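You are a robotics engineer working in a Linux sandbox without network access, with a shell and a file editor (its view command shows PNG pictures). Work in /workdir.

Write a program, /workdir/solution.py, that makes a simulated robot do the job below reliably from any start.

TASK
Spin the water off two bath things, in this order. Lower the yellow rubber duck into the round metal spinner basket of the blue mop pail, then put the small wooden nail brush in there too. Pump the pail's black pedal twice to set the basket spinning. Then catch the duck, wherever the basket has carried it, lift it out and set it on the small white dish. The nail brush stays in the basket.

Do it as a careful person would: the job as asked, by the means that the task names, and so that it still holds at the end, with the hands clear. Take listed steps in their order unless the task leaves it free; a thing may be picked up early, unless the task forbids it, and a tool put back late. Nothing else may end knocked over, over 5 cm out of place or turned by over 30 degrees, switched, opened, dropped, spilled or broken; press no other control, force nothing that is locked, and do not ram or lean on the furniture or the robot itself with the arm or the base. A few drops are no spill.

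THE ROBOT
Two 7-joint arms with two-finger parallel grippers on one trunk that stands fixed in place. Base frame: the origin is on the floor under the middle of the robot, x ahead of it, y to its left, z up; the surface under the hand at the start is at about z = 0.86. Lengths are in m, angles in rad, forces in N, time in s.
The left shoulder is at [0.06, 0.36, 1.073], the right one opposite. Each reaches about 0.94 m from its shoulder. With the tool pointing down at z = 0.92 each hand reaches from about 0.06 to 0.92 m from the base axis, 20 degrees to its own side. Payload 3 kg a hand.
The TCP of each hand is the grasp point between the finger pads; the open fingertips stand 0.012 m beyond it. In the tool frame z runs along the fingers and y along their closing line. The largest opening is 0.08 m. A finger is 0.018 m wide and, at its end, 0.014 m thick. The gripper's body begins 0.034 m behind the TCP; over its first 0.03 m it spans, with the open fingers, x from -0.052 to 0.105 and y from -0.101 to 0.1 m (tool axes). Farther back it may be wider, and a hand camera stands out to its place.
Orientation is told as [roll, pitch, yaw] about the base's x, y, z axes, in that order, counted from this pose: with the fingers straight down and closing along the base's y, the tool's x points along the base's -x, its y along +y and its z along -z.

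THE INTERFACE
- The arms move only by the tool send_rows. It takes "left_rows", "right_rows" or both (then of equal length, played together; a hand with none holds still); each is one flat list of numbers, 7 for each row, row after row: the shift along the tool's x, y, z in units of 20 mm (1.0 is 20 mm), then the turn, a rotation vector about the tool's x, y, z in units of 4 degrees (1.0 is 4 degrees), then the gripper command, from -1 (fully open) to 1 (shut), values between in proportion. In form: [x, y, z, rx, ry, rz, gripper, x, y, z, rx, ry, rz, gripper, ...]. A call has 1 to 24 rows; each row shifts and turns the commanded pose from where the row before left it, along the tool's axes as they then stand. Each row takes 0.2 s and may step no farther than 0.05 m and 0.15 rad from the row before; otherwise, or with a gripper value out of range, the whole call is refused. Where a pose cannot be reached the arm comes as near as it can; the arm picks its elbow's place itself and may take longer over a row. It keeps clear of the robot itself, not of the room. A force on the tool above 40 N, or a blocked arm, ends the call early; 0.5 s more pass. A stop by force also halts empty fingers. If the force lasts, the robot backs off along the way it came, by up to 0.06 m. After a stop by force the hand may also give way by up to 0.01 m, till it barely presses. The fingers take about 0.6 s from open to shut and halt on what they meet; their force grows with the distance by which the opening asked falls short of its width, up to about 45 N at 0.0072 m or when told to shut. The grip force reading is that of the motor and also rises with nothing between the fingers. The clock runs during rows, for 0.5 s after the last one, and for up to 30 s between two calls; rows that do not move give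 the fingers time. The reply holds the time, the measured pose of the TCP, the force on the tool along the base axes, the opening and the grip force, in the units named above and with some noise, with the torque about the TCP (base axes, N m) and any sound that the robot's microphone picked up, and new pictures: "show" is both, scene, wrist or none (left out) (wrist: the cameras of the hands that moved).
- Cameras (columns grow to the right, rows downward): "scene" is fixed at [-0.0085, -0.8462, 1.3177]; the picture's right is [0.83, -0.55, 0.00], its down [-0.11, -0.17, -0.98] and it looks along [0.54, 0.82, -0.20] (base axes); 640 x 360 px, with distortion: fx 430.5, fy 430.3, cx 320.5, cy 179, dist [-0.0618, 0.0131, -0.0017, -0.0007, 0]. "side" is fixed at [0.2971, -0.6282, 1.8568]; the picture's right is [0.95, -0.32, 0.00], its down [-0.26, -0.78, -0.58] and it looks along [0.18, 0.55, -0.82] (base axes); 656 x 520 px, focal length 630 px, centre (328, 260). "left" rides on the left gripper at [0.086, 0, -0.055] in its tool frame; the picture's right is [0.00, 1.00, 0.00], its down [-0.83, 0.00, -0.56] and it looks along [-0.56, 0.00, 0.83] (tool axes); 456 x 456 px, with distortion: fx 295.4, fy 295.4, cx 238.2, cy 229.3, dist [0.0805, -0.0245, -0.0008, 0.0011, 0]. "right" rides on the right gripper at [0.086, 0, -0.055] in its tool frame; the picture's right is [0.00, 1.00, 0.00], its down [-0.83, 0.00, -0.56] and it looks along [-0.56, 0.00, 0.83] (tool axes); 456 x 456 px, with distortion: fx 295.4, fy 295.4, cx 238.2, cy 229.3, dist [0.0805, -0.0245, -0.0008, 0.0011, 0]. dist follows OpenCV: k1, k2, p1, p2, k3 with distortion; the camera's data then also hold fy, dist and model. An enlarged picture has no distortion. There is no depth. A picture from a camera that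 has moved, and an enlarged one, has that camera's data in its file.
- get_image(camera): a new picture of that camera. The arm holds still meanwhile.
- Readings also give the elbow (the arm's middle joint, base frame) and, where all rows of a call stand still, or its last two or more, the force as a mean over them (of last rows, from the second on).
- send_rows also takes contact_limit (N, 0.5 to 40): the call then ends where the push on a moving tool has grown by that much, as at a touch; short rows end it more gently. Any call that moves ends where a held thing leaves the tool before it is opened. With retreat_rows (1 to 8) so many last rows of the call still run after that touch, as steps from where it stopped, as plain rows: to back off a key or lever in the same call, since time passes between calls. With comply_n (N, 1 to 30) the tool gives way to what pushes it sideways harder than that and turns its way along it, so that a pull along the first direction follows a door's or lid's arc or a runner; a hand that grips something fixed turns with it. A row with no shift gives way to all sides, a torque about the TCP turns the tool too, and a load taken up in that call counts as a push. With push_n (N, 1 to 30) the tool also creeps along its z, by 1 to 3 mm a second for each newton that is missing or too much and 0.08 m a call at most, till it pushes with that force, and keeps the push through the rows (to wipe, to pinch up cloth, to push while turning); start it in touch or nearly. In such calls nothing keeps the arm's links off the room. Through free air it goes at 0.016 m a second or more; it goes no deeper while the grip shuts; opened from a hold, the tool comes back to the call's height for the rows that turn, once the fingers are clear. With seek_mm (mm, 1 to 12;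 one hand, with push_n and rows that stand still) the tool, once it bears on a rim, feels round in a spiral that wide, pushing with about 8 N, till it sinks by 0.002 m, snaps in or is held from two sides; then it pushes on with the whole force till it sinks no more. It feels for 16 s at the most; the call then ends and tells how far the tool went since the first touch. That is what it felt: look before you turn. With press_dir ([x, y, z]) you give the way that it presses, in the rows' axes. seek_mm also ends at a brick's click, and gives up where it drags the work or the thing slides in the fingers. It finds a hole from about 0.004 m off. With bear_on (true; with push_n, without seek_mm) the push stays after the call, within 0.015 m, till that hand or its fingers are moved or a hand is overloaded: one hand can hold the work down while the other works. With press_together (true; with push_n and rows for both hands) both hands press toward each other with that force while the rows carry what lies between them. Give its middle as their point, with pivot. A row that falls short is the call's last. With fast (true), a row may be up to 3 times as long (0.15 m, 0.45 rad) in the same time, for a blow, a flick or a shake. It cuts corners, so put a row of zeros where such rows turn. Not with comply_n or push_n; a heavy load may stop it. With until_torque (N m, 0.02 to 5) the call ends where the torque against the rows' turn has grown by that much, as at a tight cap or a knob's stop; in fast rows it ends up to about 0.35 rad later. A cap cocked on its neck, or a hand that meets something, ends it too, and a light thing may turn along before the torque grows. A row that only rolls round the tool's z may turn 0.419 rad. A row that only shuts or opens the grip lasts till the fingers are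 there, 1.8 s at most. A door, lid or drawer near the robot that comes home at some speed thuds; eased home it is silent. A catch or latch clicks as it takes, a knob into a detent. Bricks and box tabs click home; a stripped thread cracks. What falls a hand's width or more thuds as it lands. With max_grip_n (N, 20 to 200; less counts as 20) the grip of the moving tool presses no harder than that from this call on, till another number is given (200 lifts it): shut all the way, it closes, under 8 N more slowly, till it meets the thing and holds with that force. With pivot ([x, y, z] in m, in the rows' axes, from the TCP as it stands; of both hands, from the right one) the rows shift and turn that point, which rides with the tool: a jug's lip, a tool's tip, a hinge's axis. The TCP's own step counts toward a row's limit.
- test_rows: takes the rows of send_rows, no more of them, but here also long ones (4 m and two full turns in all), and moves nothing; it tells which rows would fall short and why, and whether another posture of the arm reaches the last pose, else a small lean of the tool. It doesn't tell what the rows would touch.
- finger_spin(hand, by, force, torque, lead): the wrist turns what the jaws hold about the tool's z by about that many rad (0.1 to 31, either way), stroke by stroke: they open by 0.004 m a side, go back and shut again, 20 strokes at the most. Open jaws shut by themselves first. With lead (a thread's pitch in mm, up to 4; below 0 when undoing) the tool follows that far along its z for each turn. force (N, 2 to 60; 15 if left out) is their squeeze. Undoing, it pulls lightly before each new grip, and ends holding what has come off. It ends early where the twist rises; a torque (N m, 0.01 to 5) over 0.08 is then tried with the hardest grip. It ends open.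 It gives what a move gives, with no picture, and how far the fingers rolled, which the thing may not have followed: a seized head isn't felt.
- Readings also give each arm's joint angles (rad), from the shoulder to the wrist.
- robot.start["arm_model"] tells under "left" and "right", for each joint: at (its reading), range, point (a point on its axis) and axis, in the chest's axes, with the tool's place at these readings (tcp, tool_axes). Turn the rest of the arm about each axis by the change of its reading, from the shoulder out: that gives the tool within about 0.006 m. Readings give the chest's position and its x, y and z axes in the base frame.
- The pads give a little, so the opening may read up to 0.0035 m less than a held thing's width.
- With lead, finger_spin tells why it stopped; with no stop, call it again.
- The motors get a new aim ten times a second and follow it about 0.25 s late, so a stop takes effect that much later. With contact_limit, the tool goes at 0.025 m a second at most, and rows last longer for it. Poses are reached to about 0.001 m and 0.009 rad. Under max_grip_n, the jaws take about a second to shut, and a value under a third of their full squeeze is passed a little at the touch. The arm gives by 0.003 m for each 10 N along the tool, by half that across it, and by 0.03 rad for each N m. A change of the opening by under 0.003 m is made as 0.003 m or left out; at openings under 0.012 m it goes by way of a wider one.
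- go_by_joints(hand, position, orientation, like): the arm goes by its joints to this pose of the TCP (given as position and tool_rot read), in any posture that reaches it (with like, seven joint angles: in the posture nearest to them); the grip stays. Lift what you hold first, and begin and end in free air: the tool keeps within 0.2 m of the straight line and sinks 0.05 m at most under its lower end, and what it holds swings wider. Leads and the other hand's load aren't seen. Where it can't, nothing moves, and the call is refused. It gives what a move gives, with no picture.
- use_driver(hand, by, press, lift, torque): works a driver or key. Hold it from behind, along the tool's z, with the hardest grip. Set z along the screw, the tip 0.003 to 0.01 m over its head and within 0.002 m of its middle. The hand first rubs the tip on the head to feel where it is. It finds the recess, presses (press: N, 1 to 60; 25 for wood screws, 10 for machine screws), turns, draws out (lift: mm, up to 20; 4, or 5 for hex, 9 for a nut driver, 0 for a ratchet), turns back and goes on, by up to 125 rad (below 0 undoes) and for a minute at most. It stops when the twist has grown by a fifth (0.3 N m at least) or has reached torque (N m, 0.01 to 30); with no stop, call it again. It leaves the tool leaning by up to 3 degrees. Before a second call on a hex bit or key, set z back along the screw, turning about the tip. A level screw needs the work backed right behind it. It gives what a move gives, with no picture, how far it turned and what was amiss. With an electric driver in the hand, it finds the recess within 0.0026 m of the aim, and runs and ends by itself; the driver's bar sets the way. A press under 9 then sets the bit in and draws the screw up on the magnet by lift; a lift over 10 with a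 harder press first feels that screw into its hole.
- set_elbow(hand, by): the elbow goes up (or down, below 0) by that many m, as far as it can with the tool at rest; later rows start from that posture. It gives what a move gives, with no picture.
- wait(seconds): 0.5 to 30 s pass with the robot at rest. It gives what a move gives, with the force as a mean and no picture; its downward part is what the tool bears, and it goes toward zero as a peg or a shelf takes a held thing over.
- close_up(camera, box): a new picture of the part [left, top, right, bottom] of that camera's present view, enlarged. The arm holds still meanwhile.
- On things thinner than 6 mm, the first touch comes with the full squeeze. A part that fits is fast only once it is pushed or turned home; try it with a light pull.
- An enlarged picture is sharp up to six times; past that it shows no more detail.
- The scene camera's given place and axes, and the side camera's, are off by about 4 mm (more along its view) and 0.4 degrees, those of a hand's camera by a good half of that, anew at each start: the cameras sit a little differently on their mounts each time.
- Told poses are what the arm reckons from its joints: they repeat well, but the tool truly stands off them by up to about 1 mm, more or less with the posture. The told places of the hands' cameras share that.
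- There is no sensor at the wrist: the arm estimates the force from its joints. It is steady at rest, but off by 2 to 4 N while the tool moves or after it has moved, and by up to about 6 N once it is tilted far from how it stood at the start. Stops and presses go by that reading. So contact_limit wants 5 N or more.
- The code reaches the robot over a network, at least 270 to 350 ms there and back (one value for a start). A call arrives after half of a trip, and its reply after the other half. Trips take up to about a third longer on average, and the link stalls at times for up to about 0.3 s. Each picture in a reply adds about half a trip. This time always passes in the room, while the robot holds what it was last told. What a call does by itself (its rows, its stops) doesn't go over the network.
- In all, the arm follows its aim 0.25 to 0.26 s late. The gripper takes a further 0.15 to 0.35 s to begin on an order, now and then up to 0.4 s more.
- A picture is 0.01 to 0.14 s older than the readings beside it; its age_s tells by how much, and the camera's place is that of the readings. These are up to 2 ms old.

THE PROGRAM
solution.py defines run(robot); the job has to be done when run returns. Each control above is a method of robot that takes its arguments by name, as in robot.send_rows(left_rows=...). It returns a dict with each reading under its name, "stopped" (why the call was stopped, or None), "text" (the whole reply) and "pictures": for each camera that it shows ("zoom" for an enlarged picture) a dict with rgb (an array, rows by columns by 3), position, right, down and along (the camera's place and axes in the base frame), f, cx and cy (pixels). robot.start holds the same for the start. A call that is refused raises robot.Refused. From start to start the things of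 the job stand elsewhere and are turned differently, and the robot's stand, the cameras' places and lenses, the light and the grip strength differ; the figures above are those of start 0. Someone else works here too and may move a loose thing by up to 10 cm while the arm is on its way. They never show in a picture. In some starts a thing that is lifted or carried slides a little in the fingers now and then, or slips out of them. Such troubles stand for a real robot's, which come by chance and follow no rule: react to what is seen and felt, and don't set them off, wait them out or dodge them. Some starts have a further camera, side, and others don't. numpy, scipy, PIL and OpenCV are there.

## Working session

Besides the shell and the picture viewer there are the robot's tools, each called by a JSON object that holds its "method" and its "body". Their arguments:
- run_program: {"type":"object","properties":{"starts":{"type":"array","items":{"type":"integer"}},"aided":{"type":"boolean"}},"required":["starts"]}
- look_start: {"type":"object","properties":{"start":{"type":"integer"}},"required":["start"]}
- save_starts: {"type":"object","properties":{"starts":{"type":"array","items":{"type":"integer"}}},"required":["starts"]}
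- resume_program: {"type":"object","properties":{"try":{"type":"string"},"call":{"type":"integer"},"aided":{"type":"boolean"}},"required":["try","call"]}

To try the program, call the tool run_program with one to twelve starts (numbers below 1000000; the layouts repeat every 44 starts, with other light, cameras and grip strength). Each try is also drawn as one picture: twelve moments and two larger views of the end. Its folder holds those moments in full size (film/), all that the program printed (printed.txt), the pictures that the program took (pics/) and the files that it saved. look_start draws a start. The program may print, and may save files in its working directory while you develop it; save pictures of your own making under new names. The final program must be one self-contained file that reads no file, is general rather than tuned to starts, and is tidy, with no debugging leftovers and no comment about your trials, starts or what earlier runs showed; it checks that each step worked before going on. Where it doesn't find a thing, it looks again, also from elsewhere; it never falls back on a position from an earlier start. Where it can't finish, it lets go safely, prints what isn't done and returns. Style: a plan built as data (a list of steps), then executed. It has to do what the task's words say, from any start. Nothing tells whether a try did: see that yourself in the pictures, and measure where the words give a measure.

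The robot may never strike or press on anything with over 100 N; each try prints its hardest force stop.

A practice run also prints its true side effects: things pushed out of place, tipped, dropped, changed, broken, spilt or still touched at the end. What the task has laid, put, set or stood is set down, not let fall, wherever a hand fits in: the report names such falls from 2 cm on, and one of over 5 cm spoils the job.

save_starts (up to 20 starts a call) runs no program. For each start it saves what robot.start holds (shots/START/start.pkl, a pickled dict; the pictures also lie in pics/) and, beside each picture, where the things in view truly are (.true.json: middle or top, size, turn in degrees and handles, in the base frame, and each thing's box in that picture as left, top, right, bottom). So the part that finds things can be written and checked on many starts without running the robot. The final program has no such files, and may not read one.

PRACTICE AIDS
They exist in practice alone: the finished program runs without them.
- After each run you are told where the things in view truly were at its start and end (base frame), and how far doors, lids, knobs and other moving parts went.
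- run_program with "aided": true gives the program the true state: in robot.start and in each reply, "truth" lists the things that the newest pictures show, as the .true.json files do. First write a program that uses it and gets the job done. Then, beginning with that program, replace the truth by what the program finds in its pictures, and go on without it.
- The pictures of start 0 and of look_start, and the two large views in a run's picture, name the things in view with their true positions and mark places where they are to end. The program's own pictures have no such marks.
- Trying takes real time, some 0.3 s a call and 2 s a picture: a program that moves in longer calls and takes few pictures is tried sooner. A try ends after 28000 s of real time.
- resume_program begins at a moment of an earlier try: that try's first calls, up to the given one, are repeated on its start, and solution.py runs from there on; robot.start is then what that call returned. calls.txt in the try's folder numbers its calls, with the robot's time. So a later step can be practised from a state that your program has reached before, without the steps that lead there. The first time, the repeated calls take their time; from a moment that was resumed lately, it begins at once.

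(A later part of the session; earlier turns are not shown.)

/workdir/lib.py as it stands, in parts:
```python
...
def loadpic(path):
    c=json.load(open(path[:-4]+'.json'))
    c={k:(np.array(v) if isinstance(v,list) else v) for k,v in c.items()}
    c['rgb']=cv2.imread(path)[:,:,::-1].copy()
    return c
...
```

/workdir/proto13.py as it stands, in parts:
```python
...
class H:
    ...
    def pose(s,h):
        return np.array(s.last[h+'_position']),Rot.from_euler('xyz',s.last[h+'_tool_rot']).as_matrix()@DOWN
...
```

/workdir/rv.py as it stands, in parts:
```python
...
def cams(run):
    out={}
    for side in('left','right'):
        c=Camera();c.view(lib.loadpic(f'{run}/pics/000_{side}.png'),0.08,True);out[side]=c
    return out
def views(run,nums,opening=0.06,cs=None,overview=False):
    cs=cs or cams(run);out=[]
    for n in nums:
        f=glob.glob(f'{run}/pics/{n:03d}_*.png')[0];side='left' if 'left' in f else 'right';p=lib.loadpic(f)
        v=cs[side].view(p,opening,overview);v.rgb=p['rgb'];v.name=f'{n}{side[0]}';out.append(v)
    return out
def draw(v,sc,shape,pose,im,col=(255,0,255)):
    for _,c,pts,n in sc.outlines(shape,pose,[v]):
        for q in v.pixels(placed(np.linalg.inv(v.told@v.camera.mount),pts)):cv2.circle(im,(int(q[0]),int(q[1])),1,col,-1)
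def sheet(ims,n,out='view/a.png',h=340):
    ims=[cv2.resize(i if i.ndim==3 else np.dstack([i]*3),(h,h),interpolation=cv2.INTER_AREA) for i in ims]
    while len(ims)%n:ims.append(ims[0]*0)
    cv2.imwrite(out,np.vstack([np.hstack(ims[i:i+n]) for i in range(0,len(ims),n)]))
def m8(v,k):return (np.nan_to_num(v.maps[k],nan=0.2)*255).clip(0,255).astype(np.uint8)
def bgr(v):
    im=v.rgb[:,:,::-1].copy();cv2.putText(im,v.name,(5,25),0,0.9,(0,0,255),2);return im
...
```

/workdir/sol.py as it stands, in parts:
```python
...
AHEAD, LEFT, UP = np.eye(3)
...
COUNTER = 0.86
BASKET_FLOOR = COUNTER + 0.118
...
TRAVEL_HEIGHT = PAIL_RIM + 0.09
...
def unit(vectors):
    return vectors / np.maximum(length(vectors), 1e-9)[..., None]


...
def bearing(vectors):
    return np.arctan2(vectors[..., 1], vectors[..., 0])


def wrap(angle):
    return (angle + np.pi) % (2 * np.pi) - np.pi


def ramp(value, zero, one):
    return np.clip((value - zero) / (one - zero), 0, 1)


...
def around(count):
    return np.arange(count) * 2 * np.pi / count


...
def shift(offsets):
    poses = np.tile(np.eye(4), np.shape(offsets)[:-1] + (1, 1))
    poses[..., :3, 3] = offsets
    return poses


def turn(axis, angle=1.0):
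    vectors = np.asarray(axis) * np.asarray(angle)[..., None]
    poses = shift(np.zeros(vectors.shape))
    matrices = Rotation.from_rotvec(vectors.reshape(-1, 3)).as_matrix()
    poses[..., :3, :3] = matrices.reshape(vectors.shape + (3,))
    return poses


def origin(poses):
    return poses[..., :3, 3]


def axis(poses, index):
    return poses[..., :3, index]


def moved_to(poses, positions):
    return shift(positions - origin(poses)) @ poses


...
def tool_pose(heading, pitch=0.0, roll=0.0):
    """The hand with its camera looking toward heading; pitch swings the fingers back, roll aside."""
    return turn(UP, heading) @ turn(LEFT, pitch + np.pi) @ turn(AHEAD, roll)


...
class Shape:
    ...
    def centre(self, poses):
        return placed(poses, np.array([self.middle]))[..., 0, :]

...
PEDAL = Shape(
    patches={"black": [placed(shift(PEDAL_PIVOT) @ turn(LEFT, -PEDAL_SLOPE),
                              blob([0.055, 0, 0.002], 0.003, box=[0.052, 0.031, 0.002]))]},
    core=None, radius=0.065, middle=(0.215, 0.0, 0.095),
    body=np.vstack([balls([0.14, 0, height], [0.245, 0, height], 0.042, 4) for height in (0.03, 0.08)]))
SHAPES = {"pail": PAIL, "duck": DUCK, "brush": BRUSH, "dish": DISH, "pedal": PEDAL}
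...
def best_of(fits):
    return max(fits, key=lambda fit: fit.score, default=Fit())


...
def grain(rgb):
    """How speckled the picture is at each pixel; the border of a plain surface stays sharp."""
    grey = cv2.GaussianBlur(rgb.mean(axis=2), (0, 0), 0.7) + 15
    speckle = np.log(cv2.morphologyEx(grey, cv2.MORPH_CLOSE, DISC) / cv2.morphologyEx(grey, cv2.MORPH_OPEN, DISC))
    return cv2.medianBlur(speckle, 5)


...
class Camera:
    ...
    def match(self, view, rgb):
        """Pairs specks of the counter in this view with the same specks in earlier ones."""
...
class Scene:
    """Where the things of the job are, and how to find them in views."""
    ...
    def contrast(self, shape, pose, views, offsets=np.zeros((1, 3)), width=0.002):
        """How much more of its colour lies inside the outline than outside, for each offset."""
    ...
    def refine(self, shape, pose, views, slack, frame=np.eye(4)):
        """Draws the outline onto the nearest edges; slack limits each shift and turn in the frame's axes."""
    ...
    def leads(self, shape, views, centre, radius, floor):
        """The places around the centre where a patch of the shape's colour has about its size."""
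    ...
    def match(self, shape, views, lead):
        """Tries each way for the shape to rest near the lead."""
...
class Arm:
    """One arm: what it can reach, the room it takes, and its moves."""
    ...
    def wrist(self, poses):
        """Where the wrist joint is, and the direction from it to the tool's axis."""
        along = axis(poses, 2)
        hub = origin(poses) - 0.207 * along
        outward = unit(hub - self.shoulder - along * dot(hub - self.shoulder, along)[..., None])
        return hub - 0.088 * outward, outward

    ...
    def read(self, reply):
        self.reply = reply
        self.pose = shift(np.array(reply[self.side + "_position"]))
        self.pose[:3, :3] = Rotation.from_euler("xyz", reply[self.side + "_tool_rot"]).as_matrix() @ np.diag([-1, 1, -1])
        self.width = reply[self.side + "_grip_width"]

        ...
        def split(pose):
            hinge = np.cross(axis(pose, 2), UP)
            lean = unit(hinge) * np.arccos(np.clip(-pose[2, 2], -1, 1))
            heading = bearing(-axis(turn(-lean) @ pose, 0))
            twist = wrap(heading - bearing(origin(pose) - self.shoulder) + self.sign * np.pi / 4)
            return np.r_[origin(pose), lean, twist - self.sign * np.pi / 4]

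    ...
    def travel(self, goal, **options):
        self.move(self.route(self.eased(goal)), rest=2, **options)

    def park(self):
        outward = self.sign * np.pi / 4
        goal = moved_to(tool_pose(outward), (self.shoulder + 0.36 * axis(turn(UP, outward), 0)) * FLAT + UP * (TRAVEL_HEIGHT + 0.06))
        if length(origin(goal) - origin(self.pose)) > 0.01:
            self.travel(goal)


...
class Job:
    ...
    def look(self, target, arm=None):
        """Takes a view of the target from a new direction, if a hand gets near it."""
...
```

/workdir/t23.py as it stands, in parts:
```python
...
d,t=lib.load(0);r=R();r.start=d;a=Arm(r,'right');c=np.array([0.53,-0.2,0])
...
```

View /workdir/view/a.png

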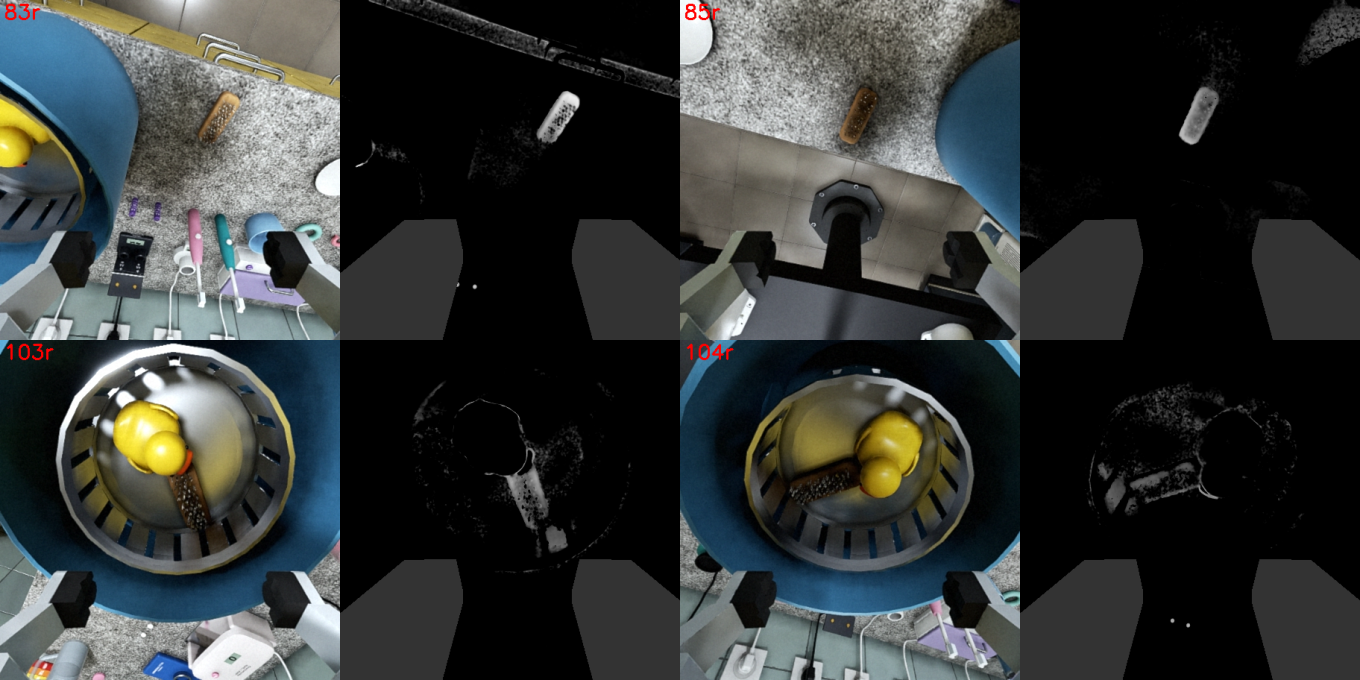

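```bash
cd /workdir && cat > t26.py <<'EOF'
import rv,lib,glob,sys,json
from sol import *
import sol
for run,c in [('018_start0',(0.53,-0.2)),('020_start3',(0.73,-0.15)),('020_start6',(0.73,-0.2)),('020_start23',(0.78,-0.05))]:
    run='runs/'+run;cs=rv.cams(run);sc=Scene();c=np.array([*c,COUNTER]);sc.counter.edge=c[0]-0.14;sc.poses['pail']=shift(c)
    nums=[]
    for f in sorted(glob.glob(f'{run}/pics/*t.png'))[2:]:
        p=lib.loadpic(f);d=unit(c+0.118*UP-p['position'])
        if p['position'][2]>1.21 and abs(np.arccos(d@p['along'])-0.2)<0.06:nums.append(int(f.split('/')[-1][:3]))
    print(run,nums)
    for a,b in list(zip(nums,nums[1:]))[:12]:
        if b-a>8:continue
        vs=rv.views(run,[a,b],0.08,cs);sc.poses={'pail':shift(c)};out=f'  {a} {b}'
        for n in('duck','brush'):
            f=best_of(sc.match(SHAPES[n],vs,l) for l in sc.leads(SHAPES[n],vs,c,0.078,BASKET_FLOOR))
            out+=f' | {n} {f.score:.2f}'+(f' {(origin(f.pose)-c)[:2].round(3)} {np.degrees(bearing(axis(f.pose,0))):.0f} up {f.pose[2,2]:.0f}' if f.score else '')
            if f.likely:sc.poses[n]=f.pose
        print(out,flush=True)
EOF
python t26.py
```

```text
runs/018_start0 [2, 4, 45, 46, 72, 73, 75, 76, 81, 82, 85, 86, 89, 90, 93, 94, 96, 114, 115, 116, 117, 120, 146, 148, 149, 150]
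  2 4 | duck 0.03 [-0.002  0.037] -90 up 1 | brush 0.00
  45 46 | duck 0.56 [-0.041 -0.025] 16 up 1 | brush 0.08 [-0.023 -0.035] -140 up -1
  72 73 | duck 0.40 [-0.038 -0.034] 30 up 1 | brush 0.29 [0.026 0.003] 8 up 1
  73 75 | duck 0.48 [-0.038 -0.036] 29 up 1 | brush 0.30 [0.025 0.002] 4 up 1
  75 76 | duck 0.40 [-0.038 -0.036] 28 up 1 | brush 0.29 [0.024 0.004] -176 up -0
  76 81 | duck 0.41 [-0.037 -0.035] 29 up 1 | brush 0.44 [0.025 0.005] 1 up 1
  81 82 | duck 0.41 [-0.038 -0.035] 30 up 1 | brush 0.42 [0.024 0.004] 0 up 1
  82 85 | duck 0.44 [-0.04  -0.035] 30 up 1 | brush 0.27 [0.023 0.004] -178 up 1
  85 86 | duck 0.43 [-0.039 -0.032] 27 up 1 | brush 0.28 [0.023 0.007] -179 up 1
  86 89 | duck 0.44 [-0.037 -0.033] 29 up 1 | brush 0.38 [0.025 0.006] -180 up 1
runs/020_start3 [3, 4, 60, 61, 103, 104, 105, 107, 109, 110, 112, 113, 120, 122]
  3 4 | duck 0.02 [0.023 0.019] -120 up 1 | brush 0.00
  60 61 | duck 0.35 [-0.036  0.014] -1 up 1 | brush 0.07 [-0.032  0.002] 13 up -1
  103 104 | duck 0.51 [-0.036  0.014] 3 up 1 | brush 0.19 [ 0.029 -0.021] -41 up -1
  104 105 | duck 0.43 [-0.037  0.014] -0 up 1 | brush 0.15 [ 0.034 -0.024] -41 up 1
  105 107 | duck 0.47 [-0.036  0.014] -0 up 1 | brush 0.18 [ 0.032 -0.023] 138 up -1
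  107 109 | duck 0.56 [-0.036  0.014] 4 up 1 | brush 0.23 [ 0.034 -0.024] -41 up -1
  109 110 | duck 0.52 [-0.036  0.014] 3 up 1 | brush 0.18 [ 0.019 -0.013] -40 up -1
  110 112 | duck 0.43 [-0.037  0.014] -0 up 1 | brush 0.15 [ 0.04  -0.032] 139 up 1
  112 113 | duck 0.47 [-0.036  0.014] 1 up 1 | brush 0.18 [ 0.025 -0.017] 139 up -1
  113 120 | duck 0.44 [-0.036  0.014] 2 up 1 | brush 0.17 [ 0.025 -0.017] -42 up -1
runs/020_start6 [3, 4, 45, 46]
  3 4 | duck 0.02 [0.015 0.019] -105 up 1 | brush 0.00
  45 46 | duck 0.47 [0.007 0.045] -102 up 1 | brush 0.05 [0.029 0.011] -12 up -0
runs/020_start23 [3, 9, 55, 60, 106, 107, 122, 123, 124, 125, 126, 129, 140, 144, 150, 152, 162, 166, 172, 174, 183, 188, 193, 195, 204, 209, 214, 216, 225, 230, 235, 237, 246, 250]
  3 9 | duck 0.06 [-0.122 -0.002] -121 up 0 | brush 0.00
  55 60 | duck 0.34 [0.036 0.042] -59 up 1 | brush 0.07 [0.051 0.038] 86 up 0
  106 107 | duck 0.52 [0.036 0.043] -60 up 1 | brush 0.34 [-0.023  0.007] -37 up 1
  122 123 | duck 0.27 [-0.059 -0.024] 112 up 1 | brush 0.22 [ 0.011 -0.048] 126 up 1
  123 124 | duck 0.28 [-0.059 -0.025] 112 up 1 | brush 0.22 [ 0.011 -0.048] 126 up 1
  124 125 | duck 0.27 [-0.058 -0.024] 113 up 1 | brush 0.21 [ 0.011 -0.048] 126 up 1
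  125 126 | duck 0.27 [-0.061 -0.026] 106 up 1 | brush 0.19 [ 0.01  -0.048] -55 up 1
  126 129 | duck 0.30 [-0.06  -0.026] 105 up 1 | brush 0.26 [ 0.013 -0.048] 123 up 0
```

```bash
cd /workdir && cut -c1-170 runs/020_start17/printed.txt | grep -v "mount\|swivel" | head -24; ls runs/020_start17/pics | grep png | head -14 | tr '\n' ' '; cat t20.out | awk '{print}' | grep -c .; grep X t20.out
```

```text
   0.0 #0  search 0.83 pail (0.586 0.445 0.860) yaw -1 up 1.00 ERR -1.2 0.0 4 views 0.2s
   0.0 #0  look [0.59 0.45 0.98] left c0.0 (0.588 0.445 1.190) head -0 lean 0.12 span 0.58 tw 0.6 op 0.080
   9.4 #2  search 0.91 pail (0.586 0.445 0.860) yaw -1 up 1.00 ERR -1.5 0.5 1 views 0.1s
   9.4 #2  look [0.59 0.45 0.98] left c0.2 (0.586 0.444 1.190) head -90 lean 0.12 span 0.55 tw -1.0 op 0.080
  13.7 #3 NOTE pail (0.587 0.446 0.860) yaw 1 up 1.00 ERR -0.4 1.3 score 0.93 edge 44 0.185
  13.7 #3  pedal 0.22 pedal (0.587 0.446 0.860) yaw -33 up 1.00 ERR yaw 11.6
  13.7 #3  look [0.77 0.33 0.95] left c0.1 (0.768 0.332 1.190) head -105 lean 0.12 span 0.69 tw -1.0 op 0.080
  17.1 #4  look [0.77 0.33 0.95] left c0.3 (0.771 0.326 1.190) head 165 lean 0.12 span 0.68 tw -2.6 op 0.080
  21.6 #5  pedal 0.15 pedal (0.587 0.446 0.860) yaw -128 up 1.00 ERR yaw -83.2
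  21.6 #5  pedal 0.16 pedal (0.588 0.446 0.860) yaw -33 up 1.00 ERR yaw 11.7
  21.6 #5  pedal 0.15 pedal (0.587 0.446 0.860) yaw -128 up 1.00 ERR yaw -83.2
find the things: the pedal was not found; trying again
  21.6 #5  look [0.59 0.45 0.98] left c0.1 (0.585 0.446 1.190) head 180 lean 0.12 span 0.52 tw -2.5 op 0.080
  25.6 #6  search 0.52 pail (0.595 0.444 0.860) yaw -0 up 1.00 ERR 8.4 -1.4 1 views 0.1s
  25.6 #6  look [0.6  0.44 0.98] left c0.2 (0.595 0.442 1.190) head -90 lean 0.12 span 0.55 tw -1.0 op 0.080
  29.9 #7 NOTE pail (0.592 0.446 0.860) yaw -0 up 1.00 ERR 5.3 1.1 score 0.35 edge 44 0.182
  29.9 #7  pedal 0.23 pedal (0.592 0.446 0.860) yaw -35 up 1.00 ERR yaw 9.9
  29.9 #7  look [0.77 0.32 0.95] left c0.2 (0.770 0.327 1.190) head -105 lean 0.12 span 0.70 tw -1.0 op 0.080
  33.1 #8  look [0.77 0.32 0.95] left c0.3 (0.773 0.321 1.190) head 165 lean 0.12 span 0.68 tw -2.6 op 0.080
  37.8 #9  pedal 0.17 pedal (0.590 0.448 0.860) yaw -46 up 1.00 ERR yaw -0.8
  37.8 #9  pedal 0.16 pedal (0.592 0.446 0.860) yaw -36 up 1.00 ERR yaw 9.4
  37.8 #9  pedal 0.17 pedal (0.590 0.448 0.860) yaw -46 up 1.00 ERR yaw -0.8
find the things: the pedal was not found; trying again
  37.8 #9  look [0.59 0.45 0.98] left c0.1 (0.590 0.446 1.190) head 180 lean 0.12 span 0.53 tw -2.5 op 0.080
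000_left.png 000_right.png 000_scene.png 000_side.png 003_left.png 004_left.png 006_left.png 007_left.png 009_left.png 010_left.png 012_left.png 013_left.png 015_left.png 016_left.png 13
```

```bash
cd /workdir && cat > t27.py <<'EOF'
import rv,lib,sys
from sol import *
run='runs/020_start17';vs=rv.views(run,[3,4,6,7],0.08);sc=Scene();sc.poses['pail']=shift(np.array([0.5875,0.4445,COUNTER]))
pose=sc.poses['pail']@turn(UP,np.radians(-45));ims=[]
for v in vs:
    im=rv.bgr(v);rv.draw(v,sc,PEDAL,pose,im);ims+=[im,rv.m8(v,'black')]
rv.sheet(ims,4)
EOF
python t27.py
```

```text
(no output)
```

View /workdir/view/a.png

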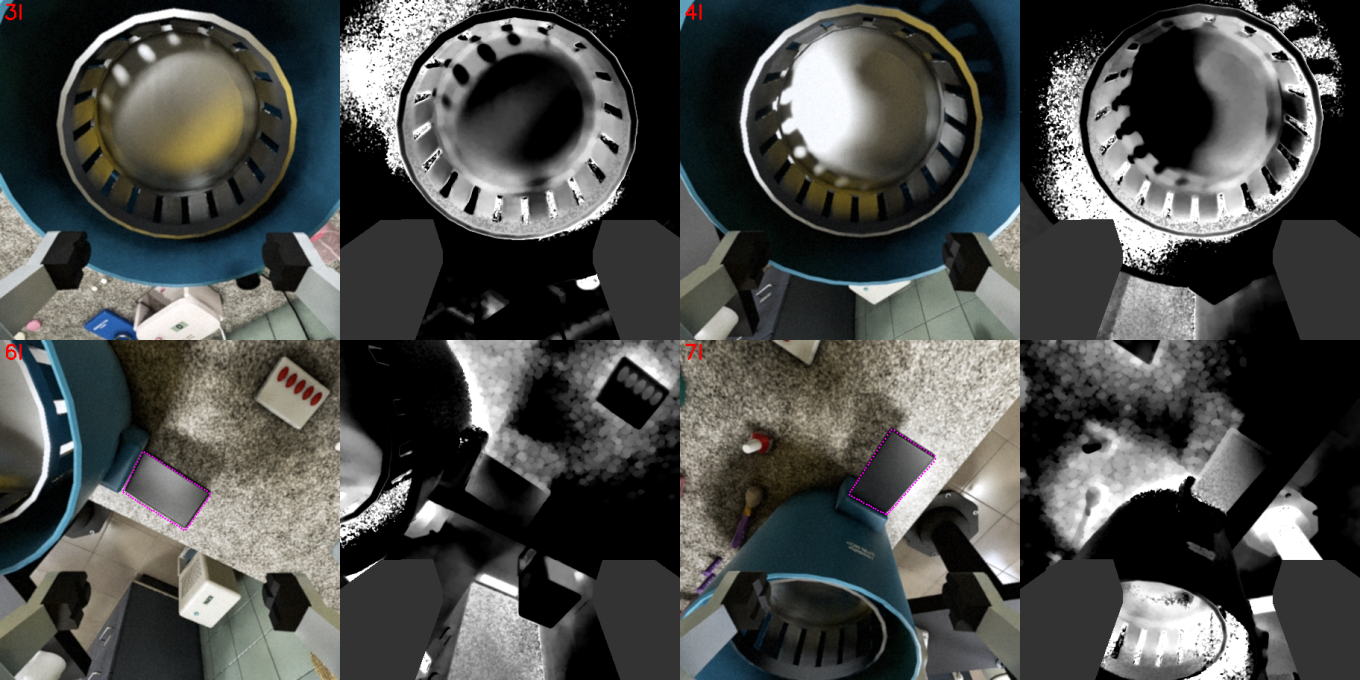

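```bash
cd /workdir && cat > t27.py <<'EOF'
import rv,lib,sys,glob
from sol import *
import sol
def alt(v,look):
    rgb=v.rgb.astype(np.float32);balanced=(cv2.GaussianBlur(rgb,(0,0),0.8)+2)/look[:3].astype(np.float32)
    hue,sat,val=cv2.split(cv2.cvtColor(balanced,cv2.COLOR_RGB2HSV));sp=grain(rgb)/look[3];nb=1-v.maps['blue'];b=v.maps['black']
    plain=ramp(sp,0.6,0.25)*nb
    return {'black':b,'plain':plain,'mix':(plain+b)/2,'p2':plain*(0.6+0.4*b),'p3':np.maximum(plain*ramp(val,2.5,1.2),0.6*b)}
ims=[]
for run,c,yaw in [('020_start17',(0.5875,0.4445),-45),('018_start0',(0.53,-0.2),-90),('020_start3',(0.73,-0.15),-90),('020_start6',(0.73,-0.2),-90),('020_start23',(0.78,-0.05),-90),('019_start6',(0.73,-0.2),-90)]:
    run='runs/'+run;cs=rv.cams(run);sc=Scene();sc.poses['pail']=shift(np.array([*c,COUNTER]));pose=sc.poses['pail']@turn(UP,np.radians(yaw));nums=[]
    for f in sorted(glob.glob(f'{run}/pics/*t.png'))[2:]:
        p=lib.loadpic(f);d=unit(PEDAL.centre(pose)-p['position'])
        if p['position'][2]>1.21 and abs(np.arccos(d@p['along'])-0.2)<0.09:nums.append(int(f.split('/')[-1][:3]))
    for n in nums[:4]:
        v=rv.views(run,[n],0.08,cs)[0];A=alt(v,v.camera.looks[0]);out=f'{run[5:]} {n}'
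        for k,m in A.items():
            v.maps['black']=m.astype(np.float32);f=sc.refine(PEDAL,pose,[v],sc.SLACK_AT_REST*[0.3,0.3,1,1,1,1])
            w=max(sc.contrast(PEDAL,pose@turn(UP,a),[v],width=0.006)[0] for a in around(60)[3:-2])
            out+=f' | {k} {f.score:.2f}/{w:.2f} {np.degrees(wrap(bearing(axis(f.pose,0))-np.radians(yaw))):.1f}'
        print(out)
        if n in nums[:2] and len(ims)<16:ims+=[rv.bgr(v),(np.nan_to_num(A['plain'])*255).astype(np.uint8)]
rv.sheet(ims,8,h=195)
EOF
python t27.py
```

```text
020_start17 7 | black 0.33/0.23 0.9 | plain 0.20/0.22 -0.6 | mix 0.15/0.12 -0.5 | p2 0.18/0.14 -0.6 | p3 0.39/0.11 0.2
020_start17 12 | black 0.17/0.21 1.3 | plain 0.38/0.18 -0.4 | mix 0.15/0.07 -0.2 | p2 0.26/0.13 -0.3 | p3 0.31/0.13 -0.3
020_start17 13 | black 0.32/0.23 0.9 | plain 0.19/0.18 -0.7 | mix 0.16/0.14 -0.6 | p2 0.18/0.12 -0.6 | p3 0.40/0.14 0.1
020_start17 19 | black 0.27/0.24 1.0 | plain 0.30/0.22 -0.7 | mix 0.19/0.10 -0.6 | p2 0.25/0.14 -0.6 | p3 0.41/0.11 0.0
018_start0 46 | black 0.00/0.00 0.0 | plain 0.00/0.00 0.0 | mix 0.00/0.00 0.0 | p2 0.00/0.00 0.0 | p3 0.00/0.00 0.0
018_start0 73 | black 0.00/0.09 0.0 | plain 0.00/0.00 0.0 | mix 0.00/0.05 0.0 | p2 0.00/0.03 0.0 | p3 0.00/0.07 0.0
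018_start0 97 | black 0.52/0.03 -0.2 | plain 0.44/0.21 0.7 | mix 0.41/0.11 0.5 | p2 0.41/0.13 0.7 | p3 0.34/0.12 0.2
018_start0 99 | black 0.46/0.10 0.1 | plain 0.33/0.36 -0.0 | mix 0.38/0.13 0.2 | p2 0.34/0.23 0.2 | p3 0.38/0.28 -0.1
020_start3 6 | black 0.40/0.14 -0.1 | plain 0.30/0.14 -0.3 | mix 0.32/0.14 -0.1 | p2 0.26/0.10 -0.2 | p3 0.31/0.18 -0.2
020_start3 7 | black 0.42/0.16 0.5 | plain 0.19/0.25 0.6 | mix 0.32/0.11 0.6 | p2 0.22/0.22 0.7 | p3 0.32/0.10 0.6
020_start3 71 | black 0.35/0.04 -0.4 | plain 0.33/0.22 0.1 | mix 0.37/0.13 0.1 | p2 0.30/0.15 0.1 | p3 0.35/0.21 0.1
020_start3 114 | black 0.20/0.21 0.7 | plain 0.34/0.06 -0.6 | mix 0.19/0.10 -0.5 | p2 0.28/0.07 -0.5 | p3 0.36/0.12 -0.2
020_start6 6 | black 0.46/0.14 0.2 | plain 0.27/0.17 0.3 | mix 0.35/0.10 0.4 | p2 0.26/0.13 0.3 | p3 0.37/0.13 0.3
020_start6 7 | black 0.49/0.14 -0.1 | plain 0.20/0.08 0.2 | mix 0.30/0.05 0.2 | p2 0.22/0.05 0.2 | p3 0.40/0.08 -0.0
020_start6 25 | black 0.42/0.03 -0.4 | plain 0.32/0.23 0.3 | mix 0.34/0.12 0.2 | p2 0.31/0.15 0.3 | p3 0.32/0.23 -0.0
020_start23 11 | black 0.47/0.13 0.2 | plain 0.36/0.26 0.3 | mix 0.44/0.10 0.2 | p2 0.35/0.21 0.3 | p3 0.53/0.10 0.2
020_start23 12 | black 0.51/0.12 0.0 | plain 0.55/0.10 0.5 | mix 0.55/0.07 0.1 | p2 0.54/0.08 0.4 | p3 0.59/0.10 0.2
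020_start23 108 | black 0.28/0.11 0.2 | plain 0.41/0.17 -0.1 | mix 0.33/0.11 -0.1 | p2 0.31/0.14 -0.1 | p3 0.49/0.13 -0.1
020_start23 109 | black 0.52/0.12 -0.1 | plain 0.62/0.12 0.4 | mix 0.59/0.07 0.2 | p2 0.60/0.08 0.4 | p3 0.62/0.13 0.3
```

View /workdir/view/a.png

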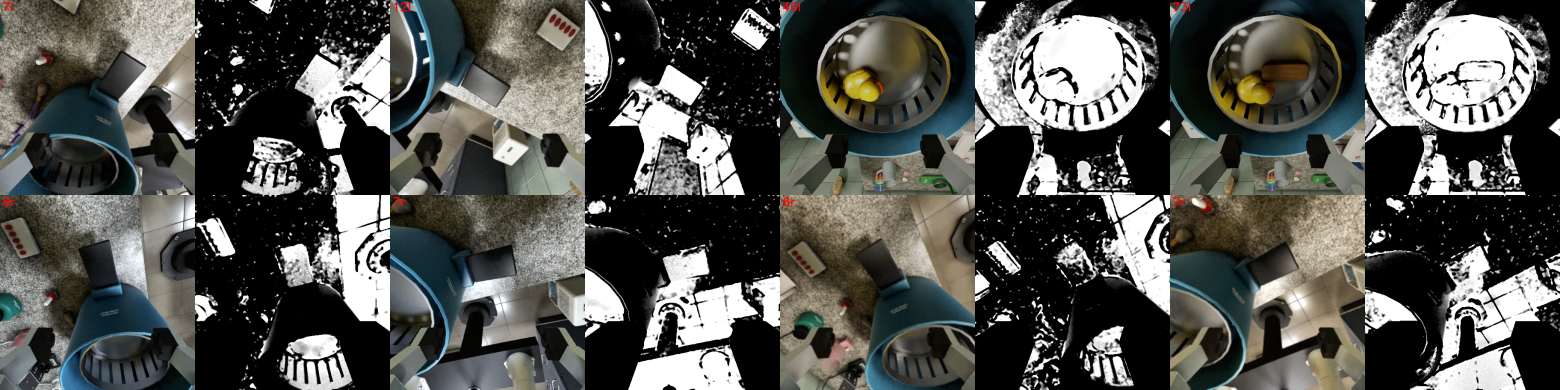

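```bash
cd /workdir && grep -h "swivel\| off " runs/020_start17/printed.txt runs/020_start3/printed.txt runs/020_start6/printed.txt| grep -E "\[-?[12]\.[5-9]|\[-?2\." | cut -c1-190 | head -12; grep -B3 -A3 -m1 -E "swivel.*\[-?2\." runs/020_start3/printed.txt | cut -c1-170; cat t20.out | grep X
```

```text
  67.2 #16   swivel 47 left [-2.478, -0.757, 2.047, 1.0, 0.553, 1.644, -2.037] [0.2, 0.6, 0.6]
  78.1 #18   swivel -44 left [-2.524, 0.768, 2.246, 2.175, -0.627, 1.407, -2.697] [1.1, -0.7, -0.7]
  83.6 #19   swivel -37 left [-2.489, 0.642, 2.231, 2.086, -0.607, 1.552, -1.147] [1.7, 0.6, 0.0]
 100.6 #23   swivel 37 left [-2.615, -0.71, 2.288, 0.92, 0.393, 1.67, -1.702] [1.0, 1.3, -1.4]
 106.3 #24   swivel -38 left [-2.492, 0.663, 2.251, 2.103, -0.609, 1.559, -1.138] [-0.2, 0.8, -0.8]
 111.3 #25   swivel -66 left [-2.248, 1.063, 2.201, 2.159, -0.874, 1.632, -2.477] [0.2, -0.9, -0.4]
 115.5 #26   swivel -57 left [-1.686, 0.853, 1.984, 1.93, -0.822, 1.511, -2.721] [0.3, 1.6, -1.6]
 133.0 #30   swivel -52 left [-1.74, 0.773, 1.977, 1.943, -0.745, 1.45, -2.766] [-0.2, -0.4, -0.4]
 150.9 #34   swivel -49 left [-1.772, 0.728, 1.976, 1.948, -0.7, 1.419, -2.794] [0.5, -0.1, -1.4]
 158.5 #36   swivel 42 left [-2.525, -0.73, 2.143, 0.979, 0.487, 1.635, -2.002] [0.7, 1.2, -1.1]
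 176.0 #40   swivel 36 left [-2.588, -0.688, 2.279, 0.972, 0.391, 1.621, -1.967] [-1.6, 1.8, -0.4]
 187.7 #42   swivel -46 left [-2.503, 0.806, 2.251, 2.192, -0.651, 1.422, -2.66] [0.0, -0.7, 0.1]
 314.4 #73   swivel 37 right [-0.326, 0.731, 0.913, 1.251, -0.562, 1.424, 1.059] [-1.4, 0.5, 1.2]
 316.3 #74   swivel 41 right [-0.164, 0.749, 0.897, 0.862, -0.567, 1.735, 1.004] [-1.0, 0.0, 0.6]
 316.3 #74  look [ 0.73 -0.15  0.98] right c0.2 (0.734 -0.153 1.190) head -60 lean 0.12 span 0.70 tw -2.2 op 0.080
 318.5 #75   swivel 38 right [-0.173, 0.723, 0.855, 0.892, -0.408, 1.709, 1.518] [2.1, -1.0, 0.7]
 318.5 #75  search 0.88 pail (0.731 -0.151 0.860) yaw -0 up 1.00 ERR 0.6 -1.2 1 views 0.1s
 318.5 #75  look [ 0.73 -0.15  0.98] right c0.4 (0.704 -0.167 1.190) head 30 lean 0.03 span 0.66 tw -0.6 op 0.080
 322.8 #76   swivel 41 right [-0.48, 0.635, 1.178, 1.241, -0.579, 1.59, 0.065] [-0.5, -0.3, 1.1]
```

```bash
cd /workdir && cat > probe2.py <<'EOF'

def run(robot):
    arms=[Arm(robot,s) for s in('left','right')]
    def show(a,tag):
        w=a.wrist(a.pose)[0];ch=unit(w-a.shoulder);el=np.array(a.reply[a.side+'_elbow'])-a.shoulder
        ac=unit(np.cross(ch,UP));sw=np.degrees(np.arctan2(el@ac,el@np.cross(ac,ch)))
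        print('%5.1f'%a.reply['t'],tag,a.side,origin(a.pose).round(3),'sw %.0f'%sw,a.reply[a.side+'_joint angles'],a.reply['stopped'],[l for l in a.reply['text'].split('\n') if not l.startswith(('t:','left','right','chest','stopped'))])
    def elbow(a,by):
        try:a.read(robot.set_elbow(hand=a.side,by=by));show(a,'elbow')
        except robot.Refused as e:print('refused',e)
    def joints(a):
        try:
            a.read(robot.go_by_joints(hand=a.side,position=list(a.reply[a.side+'_position']),orientation=list(a.reply[a.side+'_tool_rot']),like=list(robot.start[a.side+'_joint angles'])));show(a,'joints')
        except robot.Refused as e:print('refused',e)
    arms[1].park();show(arms[1],'park');a=arms[0]
    def go(x,y,h,p=0.12):
        a.travel(moved_to(tool_pose(np.radians(h),p),np.array([x,y,TRAVEL_HEIGHT])));show(a,'go')
    go(0.588,0.445,0);elbow(a,0.2);go(0.586,0.444,-90);go(0.768,0.332,-105);go(0.771,0.326,165);elbow(a,0.2);elbow(a,0.2)
    go(0.35,0.6,100);go(0.3,0.2,-60);go(0.77,0.33,165);go(0.25,0.7,180);elbow(a,0.2);joints(a);go(0.7,0.0,0);elbow(a,0.3);a.park();show(a,'park');elbow(a,0.3);joints(a)
    a=arms[1];go(0.7,-0.4,0);go(0.65,0.1,-165);elbow(a,0.3);go(0.72,-0.15,30);elbow(a,0.3);joints(a);a.park();show(a,'park');go(0.72,-0.15,30)
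EOF
cat sol.py probe2.py > solution.py; python3 -c "import solution"
```

```text
(no output)
```

{"method": "run_program", "body": {"starts": [17], "aided": true}}

```text
start 17: the program ran to its end; ended at 134 s after 37 calls; force stops 0; side effects: none; picture: runs/022_start17/film.png
truly, at the start (base frame, m): rubber duck middle [0.496, 0.663, 0.898], turned -140.0 degrees; mop spinner basket top [0.587, 0.445, 0.978], turned 46.0 degrees; nail brush middle [0.294, 0.656, 0.877], turned 83.0 degrees; mop pail pedal middle [0.74, 0.292, 0.956], turned to -0.0 degrees (shut 0.0, open 42.0); tablet dish middle [0.185, 0.764, 0.867], turned -91.0 degrees; mop spinner basket middle [0.587, 0.445, 1.001], turned to 1.3 degrees (shut 0.0, open 360.0); spin mop pail middle [0.594, 0.439, 0.98], turned 45.0 degrees
truly, at the end (base frame, m): rubber duck middle [0.496, 0.663, 0.898], turned -140.0 degrees; mop spinner basket top [0.587, 0.445, 0.978], turned 46.0 degrees; nail brush middle [0.294, 0.656, 0.877], turned 83.0 degrees; mop pail pedal middle [0.74, 0.292, 0.956], turned to -0.0 degrees (shut 0.0, open 42.0); tablet dish middle [0.185, 0.764, 0.867], turned -91.0 degrees; mop spinner basket middle [0.587, 0.445, 1.001], turned to 1.3 degrees (shut 0.0, open 360.0); electric toothbrush middle [0.513, 0.795, 0.966], turned -45.0 degrees; electric toothbrush middle [0.463, 0.845, 0.966], turned -45.0 degrees
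truly, parts that move: mop pail pedal turns from 0 (shut) to 42 (open) degrees: -0 at the start, -0 to -0 on the way, -0 at the end; mop spinner basket turns from 0 (shut) to 360 (open) degrees: 1.3 at the start, 1.3 to 1.3 on the way, 1.3 at the end; wax warmer lid turns from 0 (shut) to 100 (open) degrees: -0 at the start, -0 to -0 on the way, -0 at the end; wax warmer dial turns from 0 (shut) to 140 (open) degrees: 0 at the start, 0 to 0 on the way, 0 at the end; brush washer switch slides from 0 (shut) to 14 (open) mm: 0 at the start, 0 to 0 on the way, 0 at the end; polish mixer cup turns from 0 (shut) to 360 (open) degrees: -0 at the start, -0 to -0 on the way, -0 at the end; nail lamp button slides from 0 (shut) to 4 (open) mm: -0 at the start, -0 to -0 on the way, -0 at the end; steriliser start button slides from 0 (shut) to 4 (open) mm: -0 at the start, -0 to -0 on the way, -0 at the end
513, -0.152] None []
 13.3 go left [0.586 0.445 1.19 ] sw -2 [0.047, -0.105, -0.157, 1.887, -0.14, 1.351, -1.651] None []
 16.1 go left [0.768 0.332 1.189] sw 1 [0.113, 0.541, -0.063, 1.007, -0.089, 1.571, -1.773] None []
 20.1 go left [0.772 0.326 1.191] sw -6 [-0.094, 0.466, 0.194, 1.152, -0.063, 1.412, -3.323] None []
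 21.2 elbow left [0.772 0.326 1.191] sw -6 [-0.094, 0.466, 0.194, 1.152, -0.063, 1.412, -3.321] None []
 22.3 elbow left [0.772 0.326 1.191] sw -6 [-0.094, 0.466, 0.194, 1.152, -0.063, 1.412, -3.321] None []
 35.7 go left [0.35  0.6   1.189] sw 0 [-0.77, -0.539, 0.019, 2.286, 0.113, 1.459, 0.976] None []
 43.3 go left [0.326 0.182 1.191] sw 15 [0.246, -0.717, 0.271, 2.374, 0.108, 1.569, -0.609] None []
 50.2 go left [0.77  0.33  1.189] sw 4 [0.12, 0.456, -0.124, 1.166, 0.089, 1.41, -3.403] None []
 68.0 go left [0.249 0.698 1.189] sw -2 [-1.07, -0.581, -0.033, 2.346, 0.091, 1.323, 2.025] None []
 69.1 elbow left [0.249 0.698 1.189] sw -2 [-1.07, -0.581, -0.033, 2.346, 0.091, 1.323, 2.025] None []
 71.3 joints left [0.249 0.699 1.188] sw 26 [-1.833, -0.696, 0.538, 2.32, 0.454, 1.442, 1.681] None []
 79.8 go left [7.020e-01 1.000e-03 1.191e+00] sw 46 [-2.154, -0.782, 2.135, 0.897, 0.728, 1.63, 0.262] None []
 81.4 elbow left [7.02e-01 1.00e-03 1.19e+00] sw 25 [-2.337, -0.66, 2.571, 0.911, 0.408, 1.555, 0.361] None []
 88.4 park left [0.315 0.614 1.25 ] sw -68 [-2.527, 1.096, 2.412, 2.128, -0.677, 1.895, 0.754] None []
 89.8 elbow left [0.314 0.614 1.249] sw -50 [-2.808, 0.904, 2.473, 2.155, -0.517, 1.744, 0.562] None []
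 96.0 joints left [0.314 0.614 1.249] sw -18 [-0.318, -0.656, -0.319, 2.192, -0.194, 1.581, 0.202] None []
100.2 go right [ 0.7   -0.401  1.189] sw -29 [0.567, 0.517, -0.915, 1.218, 0.374, 1.705, -0.271] None []
111.4 go right [0.652 0.1   1.191] sw -13 [0.831, 0.66, -0.297, 0.859, 0.141, 1.503, -2.793] None []
112.5 elbow right [0.652 0.1   1.191] sw -13 [0.831, 0.66, -0.297, 0.859, 0.141, 1.503, -2.793] None []
118.1 go right [ 0.72 -0.15  1.19] sw -31 [0.668, 0.688, -0.684, 0.859, 0.375, 1.784, -0.37] None []
119.4 elbow right [ 0.72 -0.15  1.19] sw -27 [0.627, 0.67, -0.599, 0.857, 0.321, 1.778, -0.349] None []
122.8 joints right [ 0.72  -0.151  1.19 ] sw 43 [-0.131, 0.757, 0.934, 0.846, -0.604, 1.834, -0.002] None []
128.2 park right [ 0.316 -0.615  1.251] sw -21 [-1.325, -0.663, 0.368, 2.178, 0.222, 1.595, -0.241] None []
133.6 go right [ 0.72 -0.15  1.19] sw 45 [-0.138, 0.764, 0.956, 0.843, -0.625, 1.84, 0.007] None []
```

```bash
cd /workdir && cut -c1-330 runs/022_start17/printed.txt; cat t20.out | grep X
```

```text
  5.5 park right [ 0.314 -0.614  1.25 ] sw 47 [0.297, -0.885, -0.653, 2.161, -0.499, 1.726, 0.543] None []
  8.3 go left [0.588 0.445 1.19 ] sw -0 [0.003, -0.012, -0.155, 1.756, -0.017, 1.513, -0.152] None []
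  9.4 elbow left [0.588 0.445 1.19 ] sw -0 [0.003, -0.014, -0.155, 1.756, -0.017, 1.513, -0.152] None []
 13.3 go left [0.586 0.445 1.19 ] sw -2 [0.047, -0.105, -0.157, 1.887, -0.14, 1.351, -1.651] None []
 16.1 go left [0.768 0.332 1.189] sw 1 [0.113, 0.541, -0.063, 1.007, -0.089, 1.571, -1.773] None []
 20.1 go left [0.772 0.326 1.191] sw -6 [-0.094, 0.466, 0.194, 1.152, -0.063, 1.412, -3.323] None []
 21.2 elbow left [0.772 0.326 1.191] sw -6 [-0.094, 0.466, 0.194, 1.152, -0.063, 1.412, -3.321] None []
 22.3 elbow left [0.772 0.326 1.191] sw -6 [-0.094, 0.466, 0.194, 1.152, -0.063, 1.412, -3.321] None []
 35.7 go left [0.35  0.6   1.189] sw 0 [-0.77, -0.539, 0.019, 2.286, 0.113, 1.459, 0.976] None []
 43.3 go left [0.326 0.182 1.191] sw 15 [0.246, -0.717, 0.271, 2.374, 0.108, 1.569, -0.609] None []
 50.2 go left [0.77  0.33  1.189] sw 4 [0.12, 0.456, -0.124, 1.166, 0.089, 1.41, -3.403] None []
 68.0 go left [0.249 0.698 1.189] sw -2 [-1.07, -0.581, -0.033, 2.346, 0.091, 1.323, 2.025] None []
 69.1 elbow left [0.249 0.698 1.189] sw -2 [-1.07, -0.581, -0.033, 2.346, 0.091, 1.323, 2.025] None []
 71.3 joints left [0.249 0.699 1.188] sw 26 [-1.833, -0.696, 0.538, 2.32, 0.454, 1.442, 1.681] None []
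 79.8 go left [7.020e-01 1.000e-03 1.191e+00] sw 46 [-2.154, -0.782, 2.135, 0.897, 0.728, 1.63, 0.262] None []
 81.4 elbow left [7.02e-01 1.00e-03 1.19e+00] sw 25 [-2.337, -0.66, 2.571, 0.911, 0.408, 1.555, 0.361] None []
 88.4 park left [0.315 0.614 1.25 ] sw -68 [-2.527, 1.096, 2.412, 2.128, -0.677, 1.895, 0.754] None []
 89.8 elbow left [0.314 0.614 1.249] sw -50 [-2.808, 0.904, 2.473, 2.155, -0.517, 1.744, 0.562] None []
 96.0 joints left [0.314 0.614 1.249] sw -18 [-0.318, -0.656, -0.319, 2.192, -0.194, 1.581, 0.202] None []
100.2 go right [ 0.7   -0.401  1.189] sw -29 [0.567, 0.517, -0.915, 1.218, 0.374, 1.705, -0.271] None []
111.4 go right [0.652 0.1   1.191] sw -13 [0.831, 0.66, -0.297, 0.859, 0.141, 1.503, -2.793] None []
112.5 elbow right [0.652 0.1   1.191] sw -13 [0.831, 0.66, -0.297, 0.859, 0.141, 1.503, -2.793] None []
118.1 go right [ 0.72 -0.15  1.19] sw -31 [0.668, 0.688, -0.684, 0.859, 0.375, 1.784, -0.37] None []
119.4 elbow right [ 0.72 -0.15  1.19] sw -27 [0.627, 0.67, -0.599, 0.857, 0.321, 1.778, -0.349] None []
122.8 joints right [ 0.72  -0.151  1.19 ] sw 43 [-0.131, 0.757, 0.934, 0.846, -0.604, 1.834, -0.002] None []
128.2 park right [ 0.316 -0.615  1.251] sw -21 [-1.325, -0.663, 0.368, 2.178, 0.222, 1.595, -0.241] None []
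133.6 go right [ 0.72 -0.15  1.19] sw 45 [-0.138, 0.764, 0.956, 0.843, -0.625, 1.84, 0.007] None []
23 [ 0.78 -0.05] |111110002211 |111121113321 |56655644XXX6 |XXXXX333XXXX
```

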